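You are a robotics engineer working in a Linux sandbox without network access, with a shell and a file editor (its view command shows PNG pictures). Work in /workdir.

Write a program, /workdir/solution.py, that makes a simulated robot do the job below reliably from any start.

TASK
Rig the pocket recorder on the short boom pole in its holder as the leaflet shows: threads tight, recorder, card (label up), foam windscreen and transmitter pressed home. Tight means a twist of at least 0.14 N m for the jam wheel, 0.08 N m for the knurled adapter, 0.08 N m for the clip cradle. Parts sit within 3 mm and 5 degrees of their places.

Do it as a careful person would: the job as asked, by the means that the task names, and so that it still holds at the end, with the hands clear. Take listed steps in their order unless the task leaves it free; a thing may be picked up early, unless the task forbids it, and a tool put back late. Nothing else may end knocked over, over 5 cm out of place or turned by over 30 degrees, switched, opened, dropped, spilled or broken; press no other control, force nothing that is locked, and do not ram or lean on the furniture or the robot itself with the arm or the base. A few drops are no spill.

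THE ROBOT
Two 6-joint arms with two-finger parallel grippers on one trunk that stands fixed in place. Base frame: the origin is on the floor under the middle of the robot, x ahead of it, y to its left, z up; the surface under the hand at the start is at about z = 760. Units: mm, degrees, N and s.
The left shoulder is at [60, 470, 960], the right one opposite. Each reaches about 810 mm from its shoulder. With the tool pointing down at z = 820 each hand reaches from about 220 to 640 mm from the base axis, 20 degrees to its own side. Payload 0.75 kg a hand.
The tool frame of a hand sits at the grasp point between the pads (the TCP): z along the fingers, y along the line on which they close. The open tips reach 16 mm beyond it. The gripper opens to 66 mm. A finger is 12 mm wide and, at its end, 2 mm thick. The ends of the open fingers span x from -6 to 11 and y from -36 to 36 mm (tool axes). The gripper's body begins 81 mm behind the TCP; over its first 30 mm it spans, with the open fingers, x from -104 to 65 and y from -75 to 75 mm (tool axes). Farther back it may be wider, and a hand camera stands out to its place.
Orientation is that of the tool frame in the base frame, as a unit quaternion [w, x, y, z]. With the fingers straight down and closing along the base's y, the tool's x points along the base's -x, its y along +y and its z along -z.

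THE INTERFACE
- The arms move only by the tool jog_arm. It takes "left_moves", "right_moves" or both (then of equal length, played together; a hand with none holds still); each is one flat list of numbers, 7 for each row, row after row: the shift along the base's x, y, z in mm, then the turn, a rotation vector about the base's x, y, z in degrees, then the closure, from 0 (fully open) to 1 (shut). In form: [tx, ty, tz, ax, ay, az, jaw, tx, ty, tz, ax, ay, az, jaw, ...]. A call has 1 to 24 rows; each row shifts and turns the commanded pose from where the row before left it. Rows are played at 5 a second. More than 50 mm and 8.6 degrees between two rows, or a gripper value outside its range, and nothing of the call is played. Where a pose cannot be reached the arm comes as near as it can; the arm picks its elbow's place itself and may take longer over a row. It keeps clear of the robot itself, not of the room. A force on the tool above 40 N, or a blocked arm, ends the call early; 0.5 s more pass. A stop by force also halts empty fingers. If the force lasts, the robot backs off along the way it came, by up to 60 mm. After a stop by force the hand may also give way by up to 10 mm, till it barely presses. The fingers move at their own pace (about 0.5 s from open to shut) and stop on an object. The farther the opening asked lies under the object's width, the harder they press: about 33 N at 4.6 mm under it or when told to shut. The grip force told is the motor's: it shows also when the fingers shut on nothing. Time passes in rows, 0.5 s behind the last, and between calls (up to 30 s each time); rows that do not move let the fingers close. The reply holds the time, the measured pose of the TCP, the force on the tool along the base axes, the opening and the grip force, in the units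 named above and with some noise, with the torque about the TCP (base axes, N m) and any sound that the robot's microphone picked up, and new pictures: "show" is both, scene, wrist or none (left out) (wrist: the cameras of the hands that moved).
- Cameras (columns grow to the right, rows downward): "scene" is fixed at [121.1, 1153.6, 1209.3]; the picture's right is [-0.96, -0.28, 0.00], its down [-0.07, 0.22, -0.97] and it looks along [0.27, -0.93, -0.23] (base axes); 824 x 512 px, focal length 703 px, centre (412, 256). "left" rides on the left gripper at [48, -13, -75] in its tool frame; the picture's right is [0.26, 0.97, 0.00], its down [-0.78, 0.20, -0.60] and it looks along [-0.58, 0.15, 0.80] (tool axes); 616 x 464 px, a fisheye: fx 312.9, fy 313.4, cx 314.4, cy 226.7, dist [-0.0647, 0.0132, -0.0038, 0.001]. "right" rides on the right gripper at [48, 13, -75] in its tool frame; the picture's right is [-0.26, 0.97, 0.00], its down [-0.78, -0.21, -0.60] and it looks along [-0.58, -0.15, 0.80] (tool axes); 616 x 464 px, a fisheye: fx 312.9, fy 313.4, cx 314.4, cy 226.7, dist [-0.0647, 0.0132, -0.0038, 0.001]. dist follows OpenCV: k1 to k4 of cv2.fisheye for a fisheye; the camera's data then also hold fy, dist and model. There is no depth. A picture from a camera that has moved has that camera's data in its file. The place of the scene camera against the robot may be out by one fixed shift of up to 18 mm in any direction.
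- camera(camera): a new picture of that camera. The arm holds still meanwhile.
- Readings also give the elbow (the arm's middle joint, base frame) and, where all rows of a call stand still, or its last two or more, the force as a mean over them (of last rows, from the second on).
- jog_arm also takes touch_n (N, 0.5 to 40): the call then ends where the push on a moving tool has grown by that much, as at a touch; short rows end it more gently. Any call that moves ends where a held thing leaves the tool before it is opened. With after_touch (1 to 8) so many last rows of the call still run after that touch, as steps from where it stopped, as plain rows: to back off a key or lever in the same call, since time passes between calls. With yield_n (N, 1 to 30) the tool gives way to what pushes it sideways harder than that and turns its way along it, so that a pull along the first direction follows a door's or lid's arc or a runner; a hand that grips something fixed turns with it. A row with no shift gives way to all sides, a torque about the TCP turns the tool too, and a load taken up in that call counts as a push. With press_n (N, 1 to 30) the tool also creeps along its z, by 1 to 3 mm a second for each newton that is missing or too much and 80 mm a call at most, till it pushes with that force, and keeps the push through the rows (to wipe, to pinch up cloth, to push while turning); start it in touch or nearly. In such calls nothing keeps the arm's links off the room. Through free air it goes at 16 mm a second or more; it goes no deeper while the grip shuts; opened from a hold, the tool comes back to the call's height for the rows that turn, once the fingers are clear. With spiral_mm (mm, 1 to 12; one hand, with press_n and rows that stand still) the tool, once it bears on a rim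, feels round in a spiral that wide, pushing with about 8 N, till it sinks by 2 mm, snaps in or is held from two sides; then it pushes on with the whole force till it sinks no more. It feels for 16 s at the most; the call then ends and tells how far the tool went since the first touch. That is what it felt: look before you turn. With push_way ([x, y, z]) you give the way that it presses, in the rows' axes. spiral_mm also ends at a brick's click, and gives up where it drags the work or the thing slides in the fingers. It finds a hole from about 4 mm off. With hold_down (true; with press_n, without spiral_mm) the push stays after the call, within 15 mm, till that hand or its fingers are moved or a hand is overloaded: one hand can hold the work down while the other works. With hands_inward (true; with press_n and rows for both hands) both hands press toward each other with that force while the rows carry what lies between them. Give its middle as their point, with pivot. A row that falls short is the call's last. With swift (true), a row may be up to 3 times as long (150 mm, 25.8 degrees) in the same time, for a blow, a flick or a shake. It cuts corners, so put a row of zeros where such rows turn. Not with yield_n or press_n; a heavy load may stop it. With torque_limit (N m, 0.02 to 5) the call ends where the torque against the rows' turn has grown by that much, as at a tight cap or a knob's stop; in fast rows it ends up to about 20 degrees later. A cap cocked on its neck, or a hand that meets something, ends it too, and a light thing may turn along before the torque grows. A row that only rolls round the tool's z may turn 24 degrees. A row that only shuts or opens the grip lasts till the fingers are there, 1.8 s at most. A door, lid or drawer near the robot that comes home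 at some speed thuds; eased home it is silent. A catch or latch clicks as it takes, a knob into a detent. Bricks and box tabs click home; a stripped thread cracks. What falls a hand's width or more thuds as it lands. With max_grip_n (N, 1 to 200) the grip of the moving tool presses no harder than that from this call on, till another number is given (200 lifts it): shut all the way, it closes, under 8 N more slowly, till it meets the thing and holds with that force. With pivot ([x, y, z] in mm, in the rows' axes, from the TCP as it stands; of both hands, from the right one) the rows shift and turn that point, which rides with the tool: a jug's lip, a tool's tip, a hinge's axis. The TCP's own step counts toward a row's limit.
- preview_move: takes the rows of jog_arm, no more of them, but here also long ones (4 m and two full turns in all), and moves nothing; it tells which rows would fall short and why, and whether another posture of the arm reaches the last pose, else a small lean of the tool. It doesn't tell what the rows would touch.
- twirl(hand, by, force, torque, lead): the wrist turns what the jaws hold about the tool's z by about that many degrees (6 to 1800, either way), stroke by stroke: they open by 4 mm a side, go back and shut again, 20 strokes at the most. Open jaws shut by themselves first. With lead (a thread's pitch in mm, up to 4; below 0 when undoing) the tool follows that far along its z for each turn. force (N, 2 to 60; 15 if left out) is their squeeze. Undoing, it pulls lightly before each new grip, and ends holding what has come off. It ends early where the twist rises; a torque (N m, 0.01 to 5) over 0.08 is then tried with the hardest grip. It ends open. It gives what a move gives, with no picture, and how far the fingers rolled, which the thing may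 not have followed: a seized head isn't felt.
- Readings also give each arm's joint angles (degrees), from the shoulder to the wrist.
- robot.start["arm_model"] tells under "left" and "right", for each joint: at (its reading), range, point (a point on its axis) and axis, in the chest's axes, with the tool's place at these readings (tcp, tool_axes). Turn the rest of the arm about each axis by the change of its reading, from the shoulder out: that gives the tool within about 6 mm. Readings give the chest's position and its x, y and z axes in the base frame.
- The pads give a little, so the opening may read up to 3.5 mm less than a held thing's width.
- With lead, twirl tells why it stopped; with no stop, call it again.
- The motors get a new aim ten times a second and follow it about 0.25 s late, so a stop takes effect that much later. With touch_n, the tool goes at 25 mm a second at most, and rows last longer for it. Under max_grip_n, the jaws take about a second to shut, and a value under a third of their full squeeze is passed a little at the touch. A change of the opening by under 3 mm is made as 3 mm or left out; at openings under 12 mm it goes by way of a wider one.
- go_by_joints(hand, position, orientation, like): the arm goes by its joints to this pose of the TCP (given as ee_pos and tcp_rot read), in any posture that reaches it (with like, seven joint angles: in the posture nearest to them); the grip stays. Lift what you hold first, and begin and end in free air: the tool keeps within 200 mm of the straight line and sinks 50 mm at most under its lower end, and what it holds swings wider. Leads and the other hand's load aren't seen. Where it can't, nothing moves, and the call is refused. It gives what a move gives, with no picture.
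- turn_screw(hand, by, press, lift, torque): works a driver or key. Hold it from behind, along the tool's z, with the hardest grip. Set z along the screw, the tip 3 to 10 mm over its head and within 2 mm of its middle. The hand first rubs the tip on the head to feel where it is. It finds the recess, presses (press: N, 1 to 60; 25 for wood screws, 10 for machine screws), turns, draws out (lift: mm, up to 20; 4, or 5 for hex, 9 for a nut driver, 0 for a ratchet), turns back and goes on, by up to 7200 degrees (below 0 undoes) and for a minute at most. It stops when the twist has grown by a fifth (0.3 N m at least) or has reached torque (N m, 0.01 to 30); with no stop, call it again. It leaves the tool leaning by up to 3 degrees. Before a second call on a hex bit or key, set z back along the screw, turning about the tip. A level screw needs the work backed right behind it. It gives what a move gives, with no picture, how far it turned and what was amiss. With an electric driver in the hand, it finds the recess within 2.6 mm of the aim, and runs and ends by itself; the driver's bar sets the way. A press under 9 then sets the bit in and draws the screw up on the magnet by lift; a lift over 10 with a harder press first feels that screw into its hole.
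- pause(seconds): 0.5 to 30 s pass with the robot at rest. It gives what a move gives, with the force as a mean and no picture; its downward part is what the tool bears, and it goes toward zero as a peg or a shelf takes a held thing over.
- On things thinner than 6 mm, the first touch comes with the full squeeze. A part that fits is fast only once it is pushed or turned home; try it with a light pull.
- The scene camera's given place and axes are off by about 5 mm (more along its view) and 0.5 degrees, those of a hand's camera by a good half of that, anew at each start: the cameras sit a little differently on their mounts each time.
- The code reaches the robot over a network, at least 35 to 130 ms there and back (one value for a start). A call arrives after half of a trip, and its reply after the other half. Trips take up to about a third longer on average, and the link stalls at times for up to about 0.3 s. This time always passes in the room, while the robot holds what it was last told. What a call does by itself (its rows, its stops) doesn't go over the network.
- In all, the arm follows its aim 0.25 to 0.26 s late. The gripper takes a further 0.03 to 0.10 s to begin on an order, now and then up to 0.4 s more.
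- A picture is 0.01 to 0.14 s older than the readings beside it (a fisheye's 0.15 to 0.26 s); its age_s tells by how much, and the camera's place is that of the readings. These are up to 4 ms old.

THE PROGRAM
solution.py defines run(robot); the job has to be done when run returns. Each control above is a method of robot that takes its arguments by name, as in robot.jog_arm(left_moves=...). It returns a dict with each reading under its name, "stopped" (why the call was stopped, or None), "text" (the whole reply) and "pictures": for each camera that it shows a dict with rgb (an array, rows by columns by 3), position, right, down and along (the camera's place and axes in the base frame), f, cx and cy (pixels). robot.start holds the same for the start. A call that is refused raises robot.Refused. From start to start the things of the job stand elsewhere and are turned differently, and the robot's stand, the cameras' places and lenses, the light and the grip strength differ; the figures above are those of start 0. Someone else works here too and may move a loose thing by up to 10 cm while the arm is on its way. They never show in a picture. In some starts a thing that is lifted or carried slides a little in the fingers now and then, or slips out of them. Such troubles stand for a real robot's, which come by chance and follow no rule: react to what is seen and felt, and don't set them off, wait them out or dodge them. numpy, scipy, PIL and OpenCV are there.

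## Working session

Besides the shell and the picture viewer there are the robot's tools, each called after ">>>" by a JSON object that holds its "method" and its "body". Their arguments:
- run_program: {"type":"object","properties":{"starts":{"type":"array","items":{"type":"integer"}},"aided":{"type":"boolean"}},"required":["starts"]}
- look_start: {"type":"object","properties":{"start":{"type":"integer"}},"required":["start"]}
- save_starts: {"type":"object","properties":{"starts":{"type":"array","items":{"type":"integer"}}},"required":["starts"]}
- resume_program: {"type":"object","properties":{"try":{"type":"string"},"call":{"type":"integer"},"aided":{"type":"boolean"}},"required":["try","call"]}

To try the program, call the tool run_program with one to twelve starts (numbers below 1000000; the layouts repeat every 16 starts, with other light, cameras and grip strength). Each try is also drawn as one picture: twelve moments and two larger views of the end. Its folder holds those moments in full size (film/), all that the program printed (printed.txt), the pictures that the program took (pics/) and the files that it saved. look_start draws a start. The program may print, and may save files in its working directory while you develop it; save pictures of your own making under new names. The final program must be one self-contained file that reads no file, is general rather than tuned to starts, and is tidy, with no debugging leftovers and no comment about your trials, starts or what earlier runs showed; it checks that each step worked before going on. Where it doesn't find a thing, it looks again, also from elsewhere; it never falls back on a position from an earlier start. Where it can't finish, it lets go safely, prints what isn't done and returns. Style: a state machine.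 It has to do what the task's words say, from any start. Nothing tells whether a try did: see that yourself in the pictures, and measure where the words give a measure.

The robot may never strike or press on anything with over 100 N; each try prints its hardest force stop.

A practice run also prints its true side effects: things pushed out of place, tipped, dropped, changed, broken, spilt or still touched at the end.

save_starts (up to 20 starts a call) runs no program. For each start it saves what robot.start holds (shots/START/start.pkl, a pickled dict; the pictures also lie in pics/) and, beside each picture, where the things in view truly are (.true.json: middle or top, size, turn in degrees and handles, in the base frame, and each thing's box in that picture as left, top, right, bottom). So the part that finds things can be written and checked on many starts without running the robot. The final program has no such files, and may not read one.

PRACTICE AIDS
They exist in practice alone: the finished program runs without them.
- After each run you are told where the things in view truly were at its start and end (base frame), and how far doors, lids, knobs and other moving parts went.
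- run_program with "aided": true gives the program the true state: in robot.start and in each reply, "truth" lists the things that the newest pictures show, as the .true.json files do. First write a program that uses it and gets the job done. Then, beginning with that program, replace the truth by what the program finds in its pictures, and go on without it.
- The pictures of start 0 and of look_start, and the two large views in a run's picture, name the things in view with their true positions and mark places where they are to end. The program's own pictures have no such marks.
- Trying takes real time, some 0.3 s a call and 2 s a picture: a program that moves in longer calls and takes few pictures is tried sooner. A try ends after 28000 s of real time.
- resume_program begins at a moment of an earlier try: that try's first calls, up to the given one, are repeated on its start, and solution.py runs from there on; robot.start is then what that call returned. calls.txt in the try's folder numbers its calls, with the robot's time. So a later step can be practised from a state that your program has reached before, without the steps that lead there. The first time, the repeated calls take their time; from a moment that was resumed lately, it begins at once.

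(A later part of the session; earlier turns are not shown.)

View /workdir/pics/a.png

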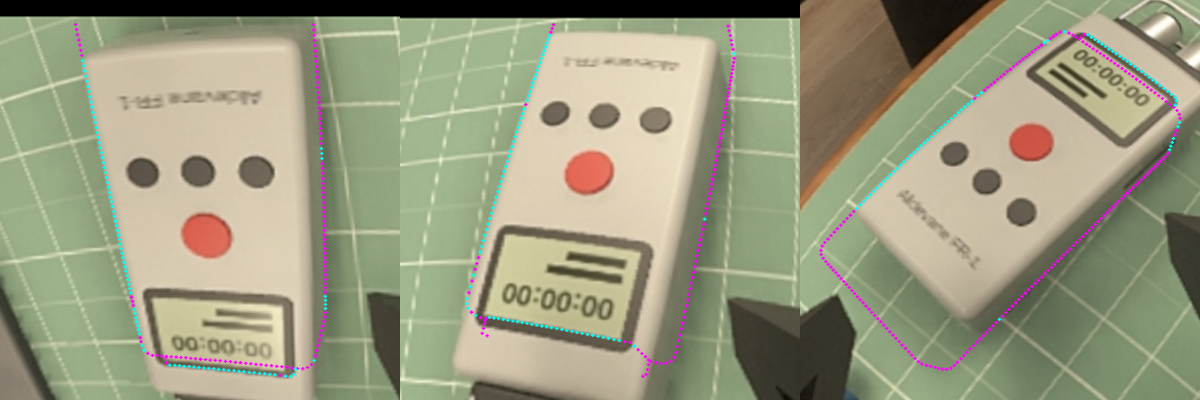

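```bash
cd /workdir; ls; ls dev; wc -l src/*; cp -r src dev/src_041
```

```text
dev
pics
runs
shots
solution.py
src
start0
arm0.py
base.py
build.py
e.py
e1.py
e10.py
e11.py
e12.py
e13.py
e14.py
e15.py
e16.py
e17.py
e18.py
e19.py
e2.py
e3.py
e4.py
e40.py
e5.py
e6.py
e7.py
e8.py
e9.py
ebrace.py
ed.py
grid0.py
grid1.py
grid2.py
lib.py
loc004.pkl
n.sh
p1.py
rec.py
s.sh
shapefit.py
src_036
src_039
t1.py
t10.py
t11.py
t12.py
t13.py
t14.py
t15.py
t16.py
t17.py
t18.py
t19.py
t2.py
t20.py
t21.py
t22.py
t23.py
t24.py
t25.py
t3.py
t4.py
t5.py
t6.py
t7.py
t8.py
t9.py
tools.py
x.py
   192 src/10_geometry.py
   239 src/20_board.py
    99 src/30_calibration.py
   143 src/40_shapes.py
   166 src/45_fitting.py
   218 src/48_finding.py
    60 src/50_room.py
   255 src/55_hand.py
   246 src/60_bench.py
   320 src/70_handling.py
   273 src/80_rigging.py
   257 src/85_pressing.py
    53 src/90_machine.py
  2521 total
```

```bash
cd /workdir; cat src/10_geometry.py src/50_room.py
```

```text
"""Rig the pocket recorder on the short boom pole.

All planning is done in the frame of the work board (origin in the middle of its top, x away from the robot, z up).
The board's printed grid tells where a hand camera truly is; parts are found by fitting their outlines.
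Units are mm, degrees, N and s.
"""
import math

import cv2
import numpy as np
from scipy.spatial import ConvexHull, cKDTree
from scipy.spatial.transform import Rotation

# ----------------------------------------------------------------------------------------------------------------------
# Geometry
# ----------------------------------------------------------------------------------------------------------------------
EX, EY, EZ = np.eye(3)


class Trouble(Exception):
    """A step did not work; it may be tried again."""


class Lost(Trouble):
    """A part has left the fingers, or the place where it was put."""


class Slid(Trouble):
    """A part sits so badly in the fingers that it has to be set down and taken anew."""


def norm(v):
    return np.linalg.norm(v, axis=-1)


def unit(v):
    v = np.asarray(v, float)
    return v / (norm(v)[..., None] + 1e-12)


def wrap(degrees):
    return (np.asarray(degrees) + 180.0) % 360.0 - 180.0


def turn(vector):
    """Rotation matrix of a rotation vector in degrees."""
    return cv2.Rodrigues(np.radians(np.asarray(vector, float)))[0]


def turn_of(matrix):
    """Rotation vector in degrees of a rotation matrix."""
    return np.degrees(Rotation.from_matrix(matrix).as_rotvec())


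def about(axis, degrees):
    """Rotation matrices about coordinate axis 0, 1 or 2, for one angle or an array of angles."""
    angle = np.radians(np.asarray(degrees, float))
    i, j = (axis + 1) % 3, (axis + 2) % 3
    out = np.zeros(angle.shape + (3, 3))
    out[..., axis, axis] = 1.0
    out[..., i, i] = out[..., j, j] = np.cos(angle)
    out[..., j, i] = np.sin(angle)
    out[..., i, j] = -np.sin(angle)
    return out


def pose(position=(0.0, 0.0, 0.0), rotation=None):
    """Homogeneous matrices from positions and rotations."""
    position = np.asarray(position, float)
    rotation = np.eye(3) if rotation is None else np.asarray(rotation, float)
    out = np.zeros(np.broadcast_shapes(position.shape[:-1], rotation.shape[:-2]) + (4, 4))
    out[..., :3, :3] = rotation
    out[..., :3, 3] = position
    out[..., 3, 3] = 1.0
    return out


def inverse(frame):
    back = np.swapaxes(frame[..., :3, :3], -1, -2)
    return pose(-(back @ frame[..., :3, 3:])[..., 0], back)


def apply(frame, points):
    return np.asarray(points, float) @ np.swapaxes(frame[..., :3, :3], -1, -2) + (
        frame[:3, 3] if frame.ndim == 2 else frame[..., None, :3, 3])


def shifted(frame, shift):
    return pose(shift) @ frame


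def nudged(frame, step):
    """A frame moved by six numbers (shift and rotation vector) given in its own axes."""
    return frame @ pose(step[:3], turn(step[3:]))


def step_to(frame, other):
    """The six numbers that nudge one frame into another."""
    local = inverse(frame) @ other
    return np.r_[local[:3, 3], turn_of(local[:3, :3])]


def swung(frame, centre, vector):
    """A frame turned about a point by a rotation vector."""
    return pose(centre, turn(vector)) @ pose(-np.asarray(centre, float)) @ frame


def flat(x, y, z, yaw):
    return pose((x, y, z), about(2, yaw))


def yaw_of(frame):
    return math.degrees(math.atan2(frame[1, 0], frame[0, 0]))


def tilt_of(frame):
    return math.degrees(math.acos(np.clip(frame[2, 2], -1.0, 1.0)))


def between(first, second, share):
    step = step_to(first, second)
    return nudged(first, step * share)


def jacobian(function, x, delta=0.01):
    value = function(x)
    return value, np.stack([(function(x + delta * e) - value) / delta for e in np.eye(len(x))], axis=-1)


class Kinematics:
    """Closed-form model of one arm. Both arms use the joint signs of an arm whose roll axes point outward."""
    JOINTS = [0, 1, 3, 4, 5, 6]

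    def __init__(self, model, chest):
        at = np.array(model["at"])[self.JOINTS]
        points = np.array(model["point"])[self.JOINTS] + np.array(chest)
        axes = np.array(model["axis"])[self.JOINTS]
        self.sign = np.ones(6)
        self.sign[0] = np.sign(axes[0, 2])
        self.sign[3] = np.sign(axes[3] @ (points[4] - points[2]))
        self.sign[5] = np.sign(axes[5] @ np.array(model["tool_axes"][2]))
        self.limits = np.sort(np.array(model["range"])[self.JOINTS] * self.sign[:, None], axis=1)
        self.shoulder = points[1]
        upper = points[2] - points[1]
        self.upper, self.fore = norm(upper), norm(points[4] - points[2])
        self.tool = norm(np.array(model["tcp"]) + np.array(chest) - points[4])
        heading = math.radians(at[0] * self.sign[0])
        ahead = upper[0] * math.cos(heading) + upper[1] * math.sin(heading)
        self.crank = math.degrees(math.atan2(ahead, upper[2])) - at[1]

    def elbow_and_wrist(self, q):
        waist = about(2, q[..., 0])
        elbow = self.shoulder + self.upper * (waist @ about(1, q[..., 1] + self.crank))[..., 2]
        forearm = waist @ about(1, q[..., 1] + q[..., 2])
        return elbow, elbow + self.fore * forearm[..., 2], forearm

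    def forward(self, q):
        _, wrist, forearm = self.elbow_and_wrist(q)
        rotation = forearm @ about(2, q[..., 3]) @ about(1, q[..., 4]) @ about(2, q[..., 5])
        return pose(wrist + self.tool * rotation[..., 2], rotation)

    def backward(self, frame):
        """Joint angles for tool frames, always with the wrist bent the same way. Beyond reach the arm is stretched."""
        rotation = frame[..., :3, :3]
        reach = frame[..., :3, 3] - self.tool * rotation[..., 2] - self.shoulder
        cosine = (norm(reach) ** 2 - self.upper ** 2 - self.fore ** 2) / (2 * self.upper * self.fore)
        bend = np.arccos(np.clip(cosine, -1.0, 1.0))
        waist = np.degrees(np.arctan2(reach[..., 1], reach[..., 0]))
        lift = np.degrees(np.arctan2(norm(reach[..., :2]), reach[..., 2])
                          - np.arctan2(self.fore * np.sin(bend), self.upper + self.fore * np.cos(bend))) - self.crank
        elbow = np.degrees(bend) + self.crank
        rest = np.swapaxes(about(2, waist) @ about(1, lift + elbow), -1, -2) @ rotation
        roll = np.degrees(np.arctan2(rest[..., 1, 2], rest[..., 0, 2]))
        pitch = np.degrees(np.arccos(np.clip(rest[..., 2, 2], -1.0, 1.0)))
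        spin = np.degrees(np.arctan2(rest[..., 2, 1], -rest[..., 2, 0]))
        return np.stack([waist, lift, elbow, roll, pitch, spin], axis=-1)

    def slack(self, q):
        """Degrees to the nearest joint limit; elbow and wrist count from bends that still steer well."""
        margin = np.minimum(q - self.limits[:, 0], self.limits[:, 1] - q).min(axis=-1)
        return np.minimum(margin, np.minimum(q[..., 2] - self.crank - 16.0, q[..., 4] - 10.0))

    def read(self, reply, side):
        """Joint angles from all the rounded readings of a reply."""
        coarse = np.array(reply[side + "_joint angles"])[self.JOINTS] * self.sign
        w, x, y, z = reply[side + "_tcp_rot"]
        told = pose(reply[side + "_ee_pos"], Rotation.from_quat([x, y, z, w]).as_matrix())
        weight = np.array([10.0, 10.0, 10.0, 15.0, 15.0, 15.0])
        error, slope = jacobian(lambda q: step_to(told, self.forward(q)) * weight, coarse)
        return coarse - np.linalg.solve(slope.T @ slope + 20.0 ** 2 * np.eye(6), slope.T @ error)


# ----------------------------------------------------------------------------------------------------------------------
# What the arms must keep clear of
# ----------------------------------------------------------------------------------------------------------------------
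BOUNDS = {"wheel": [((-24, 24), (-10, 10), (0, 9.5)), ((-10, 10), (-24, 24), (0, 9.5)), ((-19, 19), (-19, 19), (0, 9.5))],
          "adapter": [((-9, 9), (-9, 9), (0, 24))],
          "cradle": [((-29.5, 29.5), (-50, -16), (16, 39)), ((-26, 26), (-16, 15), (0, 20)),
                     ((-20, 20), (15, 46), (16, 20))],
          "recorder": [((-26, 26), (-55, 55), (0, 31)), ((-21, 21), (55, 82), (3, 27))],
          "card": [((-12, 12), (-1, 1), (0, 32))],
          "foam": [((-29, 29), (-21, 21), (0, 47))],
          "transmitter": [((-10, 10), (-8, 8), (14, 54)), ((-2, 2), (-2, 2), (0, 14))],
          "holder": [((-55, 55), (-54, 310), (0, 8.5)), ((-17, 17), (-14, 120), (0, 59)), ((-22, 22), (120, 376), (0, 62))],
          "stud": [((-8.5, 8.5), (-8.5, 8.5), (50, STUD_SHOULDER)), ((-5, 5), (-5, 5), (50, STUD_TOP))]}


def boxes_at(frame, spans):
    """Boxes as (frame of the middle, half sizes)."""
    return [(frame @ pose(np.mean(span, axis=1)), np.ptp(span, axis=1) / 2.0) for span in spans]


def surroundings(board):
    """Table, the things behind the board with the leaning leaflet, and the robot's own stand."""
    return (boxes_at(np.eye(4), [((-2000, 2000), (-2000, 2000), (-200, 0)), ((142, 900), (-2000, 2000), (0, 108))])
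            + boxes_at(pose((150, 0, 0), about(1, 18)), [((0, 400), (30, 600), (0, 290))])
            + boxes_at(pose(-board), [((-300, 190), (-700, 700), (0, 850)), ((-60, 170), (-580, -360), (0, 900)),
                                      ((-60, 170), (360, 580), (0, 900))]))


def hand_balls(gap):
    """Balls (x, y, z, radius) in the tool frame that enclose fingers, body and cameras."""
    half = gap / 2
    fingers = [(0.3, half + 1, 14.5, 1.2), (7.7, half + 1, 14.5, 1.2), (-1, half + 3, 7, 2.7), (8, half + 3, 7, 2.7),
               (-2, half + 5, -1, 4.2), (8, half + 5, -1, 4.2), (-5, half + 8, -14, 6.5), (9, half + 8, -14, 6.5),
               (-10, half + 13, -32, 10), (10, half + 13, -32, 10), (-16, half + 17, -56, 13), (17, half + 16, -52, 13),
               (0, 58, -98, 22), (0, 25, -98, 24), (48, 12, -86, 19)]
    body = [(45, 0, -112, 24), (-82, 0, -104, 25), (-85, 0, -130, 30), (-45, 0, -115, 30), (0, 0, -140, 42),
            (0, 0, -200, 45)]
    return np.array(fingers + [(x, -y, z, r) for x, y, z, r in fingers] + body)


def load_balls(name, seat):
    """Small balls along the edges of a held part, in the tool frame."""
    points = np.vstack([corners(*((low, (low + high) / 2, high) for low, high in span)) for span in BOUNDS[name]])
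    return np.c_[apply(seat, points), np.zeros(len(points))]


def clearance(points, radii, boxes):
    """Least gap between sets of balls (... x n x 3) and boxes."""
    columns = np.ascontiguousarray(points.reshape(-1, 3).T, np.float32)
    least = np.full(columns.shape[1], 1e3, np.float32)
    for frame, half in boxes:
        back = inverse(frame).astype(np.float32)
        beyond = np.abs(back[:3, :3] @ columns + back[:3, 3:]) - half[:, None].astype(np.float32)
        gap = np.sqrt((np.maximum(beyond, 0.0) ** 2).sum(axis=0)) + np.minimum(beyond.max(axis=0), 0.0)
        least = np.minimum(least, gap)
    return (least.reshape(points.shape[:-1]) - radii).min(axis=-1)


def room_for(frames, balls, boxes):
    return clearance(apply(frames, balls[:, :3]), balls[:, 3], boxes)
```

```bash
cd /workdir; cat src/40_shapes.py src/45_fitting.py
```

```text
# ----------------------------------------------------------------------------------------------------------------------
# Shapes of the parts, as convex pieces and flat marks
# ----------------------------------------------------------------------------------------------------------------------
def corners(x, y, z):
    return np.array([(a, b, c) for a in x for b in y for c in z], float)


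def rounded(x, y, z, radius):
    """Points on a box with rounded edges."""
    ways = unit(corners((0, 1, 2.4), (0, 1, 2.4), (0, 1, 2.4))[1:])
    low, high = np.array([x, y, z], float).T
    signs = corners((-1, 1), (-1, 1), (-1, 1))
    centres = (low + high) / 2 + signs * ((high - low) / 2 - radius)
    return np.unique((centres[:, None] + radius * signs[:, None] * ways).reshape(-1, 3).round(3), axis=0)


def ring(radius, centre, axis=2, count=32):
    angle = np.linspace(0, 2 * np.pi, count, endpoint=False)
    circle = np.stack([np.cos(angle), np.sin(angle), 0 * angle], axis=1)
    return radius * np.roll(circle, (axis + 1) % 3, axis=1) + centre


def lathe(*profile):
    """Points of a body of revolution about z, from (radius, height) pairs."""
    return np.vstack([ring(radius, (0, 0, height)) for radius, height in profile])


class Piece:
    """A convex solid, or with `facing` a flat mark that shows from one side. `tint` names its colour, if it has one."""

    def __init__(self, points, tint, facing=None):
        self.points, self.tint, self.facing = np.asarray(points, float), tint, facing
        self.centre = self.points.mean(axis=0)
        if facing is None:
            hull = ConvexHull(self.points)
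            self.points = self.points[hull.vertices]
            self.planes = np.unique(hull.equations.round(4), axis=0)

    def outline(self, eye):
        """The corners of the outline as seen from a point, counter-clockwise."""
        view = unit(self.centre - eye)
        if self.facing is not None and view @ self.facing > -0.2:
            return self.points[:0]
        side = unit(np.cross(view, EX if abs(view[0]) < 0.8 else EY))
        local = (self.points - eye) @ np.column_stack([side, np.cross(view, side), view])
        spots = local[:, :2] / np.maximum(local[:, 2:], 1.0)
        return self.points[cv2.convexHull((1000 * spots).astype(np.float32), returnPoints=False)[:, 0]]

    def covers(self, eye, points, margin):
        """Which points lie within or behind this solid, grown by a margin."""
        start = self.planes[:, :3] @ eye + self.planes[:, 3] - margin
        rate = (points - eye) @ self.planes[:, :3].T
        with np.errstate(divide="ignore", invalid="ignore"):
            crossing = -start / rate
        enter = np.where(rate < 0, crossing, 0.0).max(axis=1)
        leave = np.where(rate > 0, crossing, 1.0).min(axis=1)
        return enter < np.minimum(leave, 1.0)


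def moved(pieces, frame):
    return [Piece(apply(frame, piece.points), piece.tint, None if piece.facing is None else frame[:3, :3] @ piece.facing)
            for piece in pieces]


def mirrored(points):
    points = np.array(points, float)
    return np.vstack([points, points * (-1, 1, 1)])


def slab(outline, low, high):
    return np.array([(x, y, z) for x, y in outline for z in (low, high)], float)


WHEEL_HEIGHT, ADAPTER_BODY, ADAPTER_HEIGHT = 9.2, 16.8, 23.6
STUD_SHOULDER, STUD_TOP = 85.7, 101.2
CRADLE_FLOOR = 19.5
SLOT = np.array([26.0, 23.4, 16.1])
JACK = np.array([0.0, -55.1, 18.2])

SHAPES = {
    # Origin on the board, below the stud.
    "stud": [Piece(lathe((4.8, STUD_SHOULDER), (4.8, STUD_TOP)), "any"),
             Piece(lathe((8.5, 56.4), (8.5, STUD_SHOULDER - 0.7), (7.8, STUD_SHOULDER)), "any"),
             Piece(ring(4.7, (0, 0, STUD_TOP)), "any", EZ),
             Piece(rounded((-10.5, 10.5), (-13.7, 13.7), (28.4, 56.4), 3.5), "dark")],
    "holder": [Piece(corners((-54.5, 54.5), (-54, 310), (0, 8)), "dark"),
               Piece(np.vstack([ring(16, (0, y, 42.5), axis=1) for y in (225, 375)]), "dark"),
               Piece(np.vstack([ring(12, (0, y, 42.5), axis=1) for y in (-13, 225)]), "dark"),
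               Piece(lathe((8.5, 8), (8.5, STUD_TOP)), "any")],
    # Origin in the middle of the lower face.
    "wheel": [Piece(lathe((22.9, 0), (23.95, 1), (23.95, WHEEL_HEIGHT - 1), (22.9, WHEEL_HEIGHT)), "red"),
              Piece(ring(4.9, (0, 0, WHEEL_HEIGHT)), "any", EZ), Piece(ring(4.9, (0, 0, 0)), "any", -EZ)],
    # Origin in the mouth of the bore, z toward the screw.
    "adapter": [Piece(lathe((8.5, 0), (9.1, 0.6), (9.1, ADAPTER_BODY - 0.6), (8.5, ADAPTER_BODY)), "brass"),
                Piece(lathe((3.0, ADAPTER_BODY), (3.0, ADAPTER_HEIGHT)), "steel"),
                Piece(ring(4.8, (0, 0, 0)), "dark", -EZ), Piece(ring(8.9, (0, 0, ADAPTER_BODY)), "brass", EZ)],
    # Origin in the mouth of the threaded boss, y toward the nose.
    "cradle": [Piece(mirrored(slab([(29.2, -49.6), (29.2, -16), (16.5, 42), (15.2, 44.3), (12.3, 45.5)],
                                   CRADLE_FLOOR - 3.5, CRADLE_FLOOR)), "dark"),
               Piece(corners((27.2, 29.2), (-49.6, -16), (CRADLE_FLOOR - 3.5, 38.5)), "dark"),
               Piece(corners((-27.2, -29.2), (-49.6, -16), (CRADLE_FLOOR - 3.5, 38.5)), "dark"),
               Piece(corners((-29.2, 29.2), (-49.6, -47.4), (CRADLE_FLOOR - 3.5, CRADLE_FLOOR + 4)), "dark"),
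               Piece(lathe((10, 0), (10, CRADLE_FLOOR - 3)), "dark")],
    # Origin in the middle of the underside, y toward the microphones.
    "recorder": [Piece(rounded((-26, 26), (-55.1, 55.1), (0, 30.2), 3.9), "pale"),
                 Piece(corners((-19.5, 19.5), (55, 59.5), (4, 26)), "dark"),
                 Piece(corners((-19, 19), (59.5, 80), (5, 25)), None),
                 Piece(corners((-20.9, 20.9), (13.6, 41.3), (30.4,)), "dark", EZ),
                 Piece(corners((-18.3, 18.3), (16.2, 38.8), (30.5,)), "bright", EZ),
                 Piece(ring(6.5, (0, -3.75, 30.5)), "red", EZ),
                 Piece(SLOT + corners((0.1,), (-13.5, 13.5), (-2.3, 2.3)), "dark", EX),
                 Piece(ring(2.2, JACK - 0.1 * EY, axis=1), "dark", -EY)]
    + [Piece(ring(4.1, (x, -21.85, 30.5)), "dark", EZ) for x in (-14.05, 0, 14.05)],
    # Origin in the middle of the leading edge, which goes in along -z; the label faces +y.
    "card": [Piece([(x, y, z) for x, z in ((-12, 0), (8, 0), (12, 4), (12, 32), (-12, 32)) for y in (-1.05, 1.05)], "yellow")],
    # Origin in the middle of the mouth, which goes on along -z.
    "foam": [Piece(np.maximum(rounded((-29.2, 29.2), (-21.3, 21.3), (-3, 46.5), 12), (-99, -99, 0)), "pale"),
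             Piece(corners((-20.5, 20.5), (-12, 12), (-0.1,)), "dark", -EZ)],
    # Origin at the tip of the plug, which goes in along -z.
    "transmitter": [Piece(rounded((-10, 10), (-8.1, 8.1), (13.8, 53.9), 2.3), "blue"),
                    Piece(lathe((0.8, 0), (1.6, 1.5), (1.6, 13.8)), "steel")],
}
WIDTHS = {"wheel": 47.0, "adapter": 18.0, "cradle": 58.4, "recorder": 52.0, "card": 2.1, "foam": 58.0,
          "transmitter": 20.0}
FINGER = [np.array([(-0.8, 0, 14.8), (8.8, 0, 14.8), (-0.8, 1.8, 14.8), (8.8, 1.8, 14.8), (-27.2, 7.5, -57.6),
                    (21, 5, -37), (19.2, 25, -37), (-27.2, 26, -57.6)]),
          np.vstack([ring(8.3, (19.6, y, -49.8), axis=1, count=12) for y in (5.7, 26.5)]),
          corners((-27, 24), (6, 30), (-56, -81))]


def held_pieces(name, squash, sight):
    """Seen from the hand, foam is squashed, flat faces glare and the adapter's far rim gives no edge end-on."""
    if name in ("card", "transmitter"):
        return [Piece(SHAPES[name][0].points, "glaring " + SHAPES[name][0].tint)] + SHAPES[name][1:]
    if name == "foam":
        return moved(SHAPES[name], np.diag(np.r_[1.0 - squash, 1.0]))
    if name == "adapter" and abs(sight[2]) > 0.75:
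        return [Piece(SHAPES[name][0].points, None)] + SHAPES[name][1:]
    return SHAPES[name]


def finger_pieces(gap):
    return [Piece((points + (0, gap / 2, 0)) * (1, side, 1), "dark") for points in FINGER for side in (-1, 1)]
# ----------------------------------------------------------------------------------------------------------------------
# Fitting shapes to pictures
# ----------------------------------------------------------------------------------------------------------------------
def step_up(value, low, high):
    return np.clip((value - low) / (high - low), 0.0, 1.0)


def tint_share(colour, tint):
    """How well colours (scaled so that the board has its usual green) match a tint, from 0 to 1."""
    red, green, blue = np.moveaxis(np.log(colour + 4.0), -1, 0)
    grey = (1 - step_up(green - np.maximum(red, blue), 0.07, 0.16)) * (1 - step_up(np.abs(red - blue), 0.25, 0.45))
    if tint == "red":
        return step_up(red - green, 0.15, 0.4) * step_up(blue - green, -0.5, -0.25)
    if tint == "brass":
        return step_up(green - blue, 0.33, 0.6) * step_up(green - red, -0.45, -0.3)
    if tint in ("yellow", "glaring yellow"):
        glare = step_up(np.minimum(red, green), 5.2, 5.4)
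        return np.maximum(tint_share(colour, "brass"), glare * (0.5 if tint == "yellow" else 1.0))
    if tint == "glaring blue":
        return step_up(blue - red, 0.05, 0.2) * step_up(blue - green, -0.02, 0.08)
    if tint == "blue":
        return step_up(blue - red, 0.25, 0.5) * step_up(blue - green, 0.0, 0.15)
    if tint == "pale":
        return 0.3 * step_up(green, 3.2, 3.8) + 0.7 * grey * step_up(green, 3.6, 4.2)
    if tint == "steel":
        return 0.3 + 0.7 * grey
    if tint == "dark":
        return np.maximum(1 - step_up(green, 4.0, 5.0), 0.6 * grey * (1 - step_up(green, 5.0, 5.3)))
    if tint == "bright":
        return step_up(green, 4.0, 5.0)
    return np.ones_like(red)


def dense(polygon, eye, spacing):
    """Points along a closed polygon, so many radians apart as seen from a point, and the directions there."""
    sides, sights = np.roll(polygon, -1, axis=0) - polygon, unit(polygon - eye)
    lengths = norm(np.roll(sights, -1, axis=0) - sights) + 1e-9
    ends = np.cumsum(lengths)
    places = np.arange(max(8, int(ends[-1] / spacing))) + 0.5
    places *= ends[-1] / len(places)
    index = np.searchsorted(ends, places)
    return polygon[index] + sides[index] * (1.0 - (ends[index] - places) / lengths[index])[:, None], unit(sides[index])


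def paint(picture, pieces, frame, grow=0):
    """Mask of the pixels that solid pieces cover."""
    mask = np.zeros(picture.hidden.shape, np.uint8)
    eye = apply(inverse(frame), picture.frame[:3, 3])
    for piece in pieces:
        if piece.facing is None:
            outline = piece.outline(eye)
            sides = np.roll(outline, -1, axis=0) - outline
            points = (outline[:, None] + sides[:, None] * np.linspace(0, 1, 6, endpoint=False)[:, None]).reshape(-1, 3)
            cv2.fillPoly(mask, [picture.pixels(apply(frame, points)).round().astype(np.int32)], 1)
    return cv2.dilate(mask, np.ones((2 * grow + 1, 2 * grow + 1), np.uint8))


class Edges:
    """The visible outline of a shape in one picture, and the edges that the picture shows near it."""

    def __init__(self, picture, pieces, frame, reach, covers=()):
        eye = apply(inverse(frame), picture.frame[:3, 3])
        points, ways, owners = [np.zeros((0, 3))], [np.zeros((0, 3))], [np.zeros(0, int)]
        for index, piece in enumerate(pieces):
            outline = piece.outline(eye)
            if len(outline) < 3 or piece.tint is None:
                continue
            spots, along = dense(outline, eye, 2.5 / picture.focal[0])
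            free = np.ones(len(spots), bool)
            for other in pieces:
                if other is not piece and other.facing is None:
                    free &= ~other.covers(eye, spots, -0.3)
            points.append(spots[free])
            ways.append(along[free])
            owners.append(np.full(free.sum(), index))
        points, ways, owners = np.vstack(points), np.vstack(ways), np.concatenate(owners)
        self.whole = len(points)
        self.picture, self.count = picture, 0
        if not self.whole:
            return
        world = apply(frame, points)
        pixels = picture.pixels(world)
        free = picture.shows(pixels) & (world[:, 2] > -0.5)
        for others, place in covers:
            back = inverse(place)
            for other in others:
                if other.facing is None:
                    free &= ~other.covers(apply(back, picture.frame[:3, 3]), apply(back, world), 0.5)
        self.points, self.owners, self.pixels = points[free], owners[free], pixels[free]
        self.count = int(free.sum())
        if not self.count:
            return
        tangent = unit(picture.pixels(apply(frame, self.points + 0.1 * ways[free])) - self.pixels)
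        self.normals = np.stack([tangent[:, 1], -tangent[:, 0]], axis=1)
        self.search(pieces, tangent, reach)

    def search(self, pieces, tangent, reach):
        steps = np.arange(-reach - 2.0, reach + 2.01, 0.5)
        line = self.pixels[:, None] + steps[:, None] * self.normals[:, None]
        colour = sum(self.picture.sample(self.picture.soft, line + k * tangent[:, None]) for k in (-1, 0, 1)) / 3
        share = np.ones(colour.shape[:2])
        plain = np.zeros(self.count, bool)
        for index in np.unique(self.owners):
            mine = self.owners == index
            share[mine] = tint_share(colour[mine], pieces[index].tint)
            plain[mine] = pieces[index].tint == "any"
        level = np.sqrt(colour)
        change = norm(level[:, 5:-3] - level[:, 3:-5])
        inside, outside = share[:, :-8], share[:, 8:]
        fitting = np.where(plain[:, None], 1.0, inside * (1.0 - 0.75 * outside))
        peak = np.zeros(change.shape, bool)
        peak[:, 1:-1] = (change[:, 1:-1] >= change[:, :-2]) & (change[:, 1:-1] > change[:, 2:])
        strength = peak * np.minimum(np.sqrt(change / 1.2), 1.3) * step_up(change, 0.1, 0.3) * fitting
        strength *= self.picture.sample(self.picture.hidden, line[:, 4:-4], cv2.INTER_NEAREST) == 0
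        best = np.clip((strength * np.exp(-(steps[4:-4] / reach) ** 2)).argmax(axis=1), 1, change.shape[1] - 2)
        rows = np.arange(self.count)
        before, here, after = (change[rows, best + k] for k in (-1, 0, 1))
        self.offset = steps[4:-4][best] + 0.25 * np.clip((before - after) / (before - 2 * here + after - 1e-6), -1, 1)
        self.strength = np.minimum(strength[rows, best], 1.0)

    def slopes(self, frame):
        """Pixels that each point moves outward for a shift (mm) or turn (degrees) in the shape's own axes."""
        moves = np.concatenate([np.broadcast_to(np.eye(3), (self.count, 3, 3)),
                                np.radians(np.cross(np.eye(3), self.points[:, None]))], axis=1)
        pixels = self.picture.pixels(apply(frame, self.points[:, None] + 0.05 * moves))
        return ((pixels - self.pixels[:, None]) * self.normals[:, None]).sum(axis=2) / 0.05


class Fit:
    """A shape's pose from one or more pictures. `spread` is the 6 x 6 covariance of the guess in the shape's axes."""

    def __init__(self, pictures, pieces, guess, spread, reaches=(10, 7, 5, 3, 2, 2), covers=()):
        self.frame, self.spread, self.quality, self.seen = guess, spread, 0.0, 0.0
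        prior = np.linalg.inv(spread)
        for reach in reaches:
            views = [Edges(picture, pieces, self.frame, reach, covers) for picture in pictures]
            views = [view for view in views if view.count >= 8]
            if not views:
                self.quality = self.seen = 0.0
                return
            slope = np.vstack([view.slopes(self.frame) for view in views])
            offset = np.concatenate([view.offset for view in views])
            strength = np.concatenate([view.strength for view in views])
            away, step = step_to(guess, self.frame), np.zeros(6)
            for scale in (0.8 * reach, 0.5 * reach, 0.35 * reach, 0.35 * reach):
                weight = strength / (1 + ((offset - slope @ step) / scale) ** 2) ** 2 / (0.35 * reach + 0.3) ** 2
                information = (slope * weight[:, None]).T @ slope + prior
                step = np.linalg.solve(information, (slope * weight[:, None]).T @ offset - prior @ away)
            self.frame, self.spread = nudged(self.frame, step), np.linalg.inv(information)
            self.quality = float(np.mean(np.minimum(2 * strength, 1.0) * np.exp(-(offset - slope @ step) ** 2)))
            self.seen = max(view.count / view.whole for view in views)
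            self.count = len(offset)


def loose(shift, turning):
    """Covariance from spreads along and about a shape's axes."""
    return np.diag(np.r_[np.broadcast_to(shift, 3), np.broadcast_to(turning, 3)].astype(float) ** 2)


def loose_in_world(frame, shift, turning, centre=None):
    """The same from spreads along and about the outer axes, with turns about a given centre."""
    change = np.eye(6)
    if centre is not None:
        change[:3, 3:] = np.radians(np.cross(np.eye(3), frame[:3, 3] - centre)).T
    change = np.kron(np.eye(2), frame[:3, :3].T) @ change
    return change @ loose(shift, turning) @ change.T
```

```bash
cd /workdir; cat src/48_finding.py
```

```text
# ----------------------------------------------------------------------------------------------------------------------
# Finding the parts that lie about
# ----------------------------------------------------------------------------------------------------------------------
TABLE_LEVEL, CARD_STAND = -11.0, 2.2
TAIL_DOWN = about(0, -20.5)[:, 2]
UPS = {"holder": [EZ], "wheel": [EZ], "adapter": [EY, EZ], "cradle": [TAIL_DOWN, EZ], "recorder": [EZ],
       "card": [EZ], "foam": [EY], "transmitter": [EY]}
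# What else may point up after a fall.
FALLEN_UPS = {"wheel": [EY], "adapter": [], "recorder": [EY, -EZ, EX, -EX], "card": [EY], "foam": [EZ, EX],
              "cradle": [EY, *unit([(0.0, -0.3, -0.96), (0.98, -0.21, 0.0), (-0.98, -0.21, 0.0)])],
              "transmitter": [-EZ, EX]}
CELL = 4.0
MAP = np.stack(np.meshgrid(np.arange(-152.0, 156.0, CELL), np.arange(-540.0, 540.0, CELL), indexing="ij"), axis=-1)
FRONTS = {"card": ((0.0, 1.05, 21.0), EY), "foam": ((0.0, 0.0, 0.0), -EZ), "transmitter": ((0.0, 8.1, 37.0), EY)}


def shows_front(name, picture, frame):
    """Whether white print, or the foam's mouth that is darker than its lip, shows on the expected side."""
    def colours(*spans):
        return picture.sample(picture.soft, picture.pixels(apply(frame, FRONTS[name][0] + corners(*spans))))

    if name == "foam":
        mouth, lip = (np.median(colours(np.arange(-14, 15, 2), rows, (0,))) for rows in (np.arange(-2, 10), (-14, -15, -16)))
        note('front', mouth, lip)
        return mouth < 0.8 * lip
    red, green, blue = colours(np.arange(-7, 8), (0,), np.arange(-7, 7)).T + 4.0
    white = blue > 0.55 * green if name == "card" else red / blue > np.median(red / blue) + 0.15
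    note('front', white.mean())
    return white.mean() > (0.1 if name == "card" else 0.06)


def plug_contrast(picture, frame):
    """How much the place of the transmitter's plug differs from what lies to both sides of it."""
    side = unit(np.cross(apply(inverse(frame), picture.frame[:3, 3]), EZ))
    lines = corners((0,), (0,), np.arange(3, 11)) + np.array([-4.0, -0.7, 0.0, 0.7, 4.0])[:, None, None] * side
    level = np.sqrt(picture.sample(picture.soft, picture.pixels(apply(frame, lines))))
    return np.median(np.minimum(norm(level[1:4] - level[0]), norm(level[1:4] - level[4])).max(axis=0))


def flipped(name, frame, axis):
    """A part's frame after half a turn of its body about one of its own axes."""
    return swung(frame, apply(frame, SHAPES[name][0].points.min(axis=0) + np.ptp(SHAPES[name][0].points, axis=0) / 2),
                 180.0 * frame[:3, :3] @ axis)


def right_way_round(name, pictures, frame, covers):
    """The ends of the transmitter are told apart by the plug, those of a lying card by its clipped corner."""
    if name == "transmitter":
        frames = [frame, flipped(name, frame, EY if abs(frame[2, 1]) > 0.7 else EX)]
        note('plug', [[round(float(plug_contrast(picture, other)), 1) for picture in pictures] for other in frames])
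        return max(frames, key=lambda other: sum(min(plug_contrast(picture, other), 2.0) for picture in pictures))
    if name == "card" and frame[2, 2] < 0.9:
        fits = [Fit(pictures, held_pieces(name, 0.0, EY), flipped(name, frame, axis), loose(0.5, 1.0), (3, 2, 2), covers)
                for axis in (0 * EX, EX, EY, EZ)]
        note('corner', [round(fit.quality, 2) for fit in fits])
        return max(fits, key=lambda fit: fit.quality).frame
    return frame


def solid_points(name):
    return np.vstack([piece.points for piece in SHAPES[name] if piece.facing is None])


def middle_of(name):
    points = solid_points(name)
    return (points.min(axis=0) + points.max(axis=0)) / 2


def resting(name, up, places, yaws):
    """Frames of a part that lies with one of its directions up and its middle over given places."""
    axis = np.cross(up, EZ)
    rotation = turn((unit(axis) if norm(axis) > 1e-6 else EX) * math.degrees(math.acos(np.clip(up[2], -1.0, 1.0))))
    middle = rotation @ middle_of(name)
    lying = pose((-middle[0], -middle[1], -(solid_points(name) @ rotation[2]).min()), rotation)
    places = np.asarray(places, float)
    level = np.where((np.abs(places) < BOARD_HALF + 5).all(axis=-1), 0.0, TABLE_LEVEL)
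    if name == "card" and up[2] > 0.9:
        level = level + CARD_STAND
    return pose(np.concatenate([places, level[..., None]], axis=-1), about(2, yaws)) @ lying


def nearest_up(name, frames):
    """Of the directions that can point up when a part is at rest, the one that most nearly does."""
    ups = np.array(FALLEN_UPS[name] + UPS[name] * (name != "card"))
    ups = np.vstack([ups, -ups])
    return ups[(frames[..., 2, :3] @ ups.T).argmax(axis=-1)]


def squared_up(name, frame):
    """The frame of a round part that lies on its side, rolled so that its y points up."""
    if name not in ("wheel", "adapter") or abs(frame[2, 2]) > 0.7:
        return frame
    side = unit(np.cross(EZ, frame[:3, 2]))
    return pose(frame[:3, 3], np.column_stack([side, np.cross(frame[:3, 2], side), frame[:3, 2]]))


def inner_points(name, count=70):
    """Points spread through the pieces that have a part's main colour."""
    points = solid_points(name)
    cloud = np.random.default_rng(0).uniform(points.min(axis=0), points.max(axis=0), (60 * count, 3))
    inside = [(cloud @ piece.planes[:, :3].T + piece.planes[:, 3] < 0).all(axis=1)
              for piece in SHAPES[name] if piece.facing is None and piece.tint in (None, SHAPES[name][0].tint)]
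    return cloud[np.any(inside, axis=0)][:count]


class Evidence:
    """How much the pictures agree that there is something of a given colour at a point."""

    def __init__(self, pictures, likeness, covers):
        self.pictures, self.layers = pictures, []
        for picture in pictures:
            known = picture.hidden.copy()
            for pieces, frame in covers:
                known |= paint(picture, pieces, frame, 3)
            self.layers.append(np.dstack([likeness(picture.soft), 1.0 - known]).astype(np.float32))

    def weighed(self, points):
        total, weights = np.zeros(points.shape[:-1]), np.zeros(points.shape[:-1])
        for picture, layer in zip(self.pictures, self.layers):
            pixels = picture.pixels(points)
            share, free = np.moveaxis(picture.sample(layer, pixels), -1, 0)
            sight = picture.frame[:3, 3] - points
            weight = free * picture.shows(pixels) * np.maximum(unit(sight)[..., 2] - 0.25, 0.0) * (250.0 / norm(sight)) ** 2
            total, weights = total + share * weight, weights + weight
        return total, weights

    def at(self, points):
        total, weights = self.weighed(points)
        return total / (weights + 0.05)

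    def level(self, height):
        return self.at(np.dstack([MAP, np.full(MAP.shape[:2], height)])).astype(np.float32)


def main_colour(name):
    tint = SHAPES[name][0].tint
    if tint == "pale":
        return lambda colour: np.maximum(tint_share(colour, tint) - 0.3, 0.0) / 0.7
    if tint == "dark":
        return lambda colour: tint_share(colour, tint) * ~(is_green(colour) | is_wood(colour))
    return lambda colour: tint_share(colour, tint)


def best_views(pictures, point, count):
    """The pictures that show a point largest."""
    shown = [picture for picture in pictures if picture.shows(picture.pixels([point]))[0]]
    return sorted(shown, key=lambda picture: norm(picture.frame[:3, 3] - point))[:count]


def lying_spread(frame, shift=5.0, yaw=10.0, tilt=1.5):
    return loose_in_world(frame, (shift, shift, 0.5 + tilt / 3.0), (tilt, tilt, yaw))


def blobs(name, up, evidence, near, radius):
    """For each blob of a part's colour and size, the frames in which the part would fill it best."""
    inner = inner_points(name)
    lying = apply(resting(name, up, (0.0, 0.0), 0.0), inner)
    size = np.sqrt(np.prod(np.ptp(lying[:, :2], axis=0) + 4.0)) / CELL
    chart = evidence.level(lying[:, 2].mean())
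    chart = cv2.GaussianBlur(chart, (0, 0), 0.25 * size) - 0.7 * cv2.GaussianBlur(chart, (0, 0), 0.9 * size)
    chart[norm(MAP - near[:2]) > radius] = 0.0
    steps = np.linspace(-1.0, 1.0, 5) * (2.0 + 0.6 * size)
    offsets, yaws = corners(steps, steps, (0,))[:, :2], np.arange(0.0, 360.0, 15.0)
    for _ in range(4):
        cell = np.unravel_index(chart.argmax(), chart.shape)
        if chart[cell] < 0.08:
            return
        chart[norm(MAP - MAP[cell]) < 0.8 * size * CELL + 8.0] = 0.0
        frames = resting(name, up, (MAP[cell] + offsets)[None], yaws[:, None])
        scores = evidence.at(apply(frames.reshape(-1, 4, 4), inner)).mean(axis=1).reshape(frames.shape[:2])
        tops, guesses = scores.max(axis=1), []
        while len(guesses) < 4 and tops.max() > max(0.25, 0.8 * scores.max()):
            index = tops.argmax()
            tops[np.abs(wrap(yaws - yaws[index])) < 50.0] = 0.0
            guesses.append(frames[index, scores[index].argmax()])
        yield guesses


def search(name, pictures, covers, near=np.zeros(3), radius=1e3, fallen=False):
    """The best fit of a part to the blobs of its colour; its `merit` is over 0.3 or so for the real thing.
    A part that has `fallen` may lie on any side, and may lean on something."""
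    def fitted(guess, tilt):
        fit = Fit(best_views(pictures, apply(guess, middle_of(name)), 4), SHAPES[name], guess,
                  lying_spread(guess, 6.0, 15.0, tilt), (14, 10, 7, 5, 3, 2, 2), covers)
        filled = evidence.at(apply(fit.frame, inner)).mean()
        fit.merit = fit.quality * min(1.0, 1.5 * filled, 2.5 * fit.seen) - 0.06 * (tilt > 1.5)
        return fit

    evidence, inner, fits = Evidence(pictures, main_colour(name), covers), inner_points(name), []
    for up in UPS[name] + FALLEN_UPS[name] * fallen:
        for guesses in blobs(name, up, evidence, near, radius):
            fits += [fitted(guess, 1.5) for guess in guesses]
            if fallen:
                fits += [fitted(fitted(guess, 15.0).frame, 6.0) for guess in guesses]
            if any(fit.merit > 0.55 for fit in fits):
                break
    return max(fits, key=lambda fit: fit.merit, default=None)


def find_holder(pictures):
    """The holder lies along the board: match its footprint, then fit the stud."""
    chart = Evidence(pictures, main_colour("holder"), ()).level(8.0)
    plate = SHAPES["holder"][0]
    size = (np.ptp(plate.points, axis=0)[:2] / CELL).round().astype(int) | 1
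    sums = [cv2.boxFilter(chart, -1, (int(size[1] + rim), int(size[0] + rim)), normalize=False) for rim in (0, 8)]
    score = (2.5 * sums[0] - 1.5 * sums[1]) * (np.abs(MAP) < BOARD_HALF).all(axis=2)
    guess = pose(np.r_[MAP[np.unravel_index(score.argmax(), score.shape)] - plate.centre[:2], 0.0])
    return Fit(pictures, SHAPES["holder"], guess, loose((6, 6, 0.3), (0.2, 0.2, 1.0)), (14, 10, 7, 5, 3, 2))


def find_blocks(pictures, covers):
    """Boxes round the wooden blocks that stand on the board."""
    chart = Evidence(pictures, lambda c: 1.0 * (c[..., 0] > c[..., 1]) * (c[..., 1] > 1.12 * c[..., 2]), covers).level(8.0)
    solid = (chart > 0.6) & (np.abs(MAP) < BOARD_HALF - 14).all(axis=2)
    count, labels = cv2.connectedComponents(solid.astype(np.uint8))
    spots = [MAP[labels == label] for label in range(1, count)]
    return boxes_at(np.eye(4), [np.c_[np.r_[cells.min(axis=0) - 2, 0], np.r_[cells.max(axis=0) + 2, 16]]
                                for cells in spots if len(cells) > 5])
```

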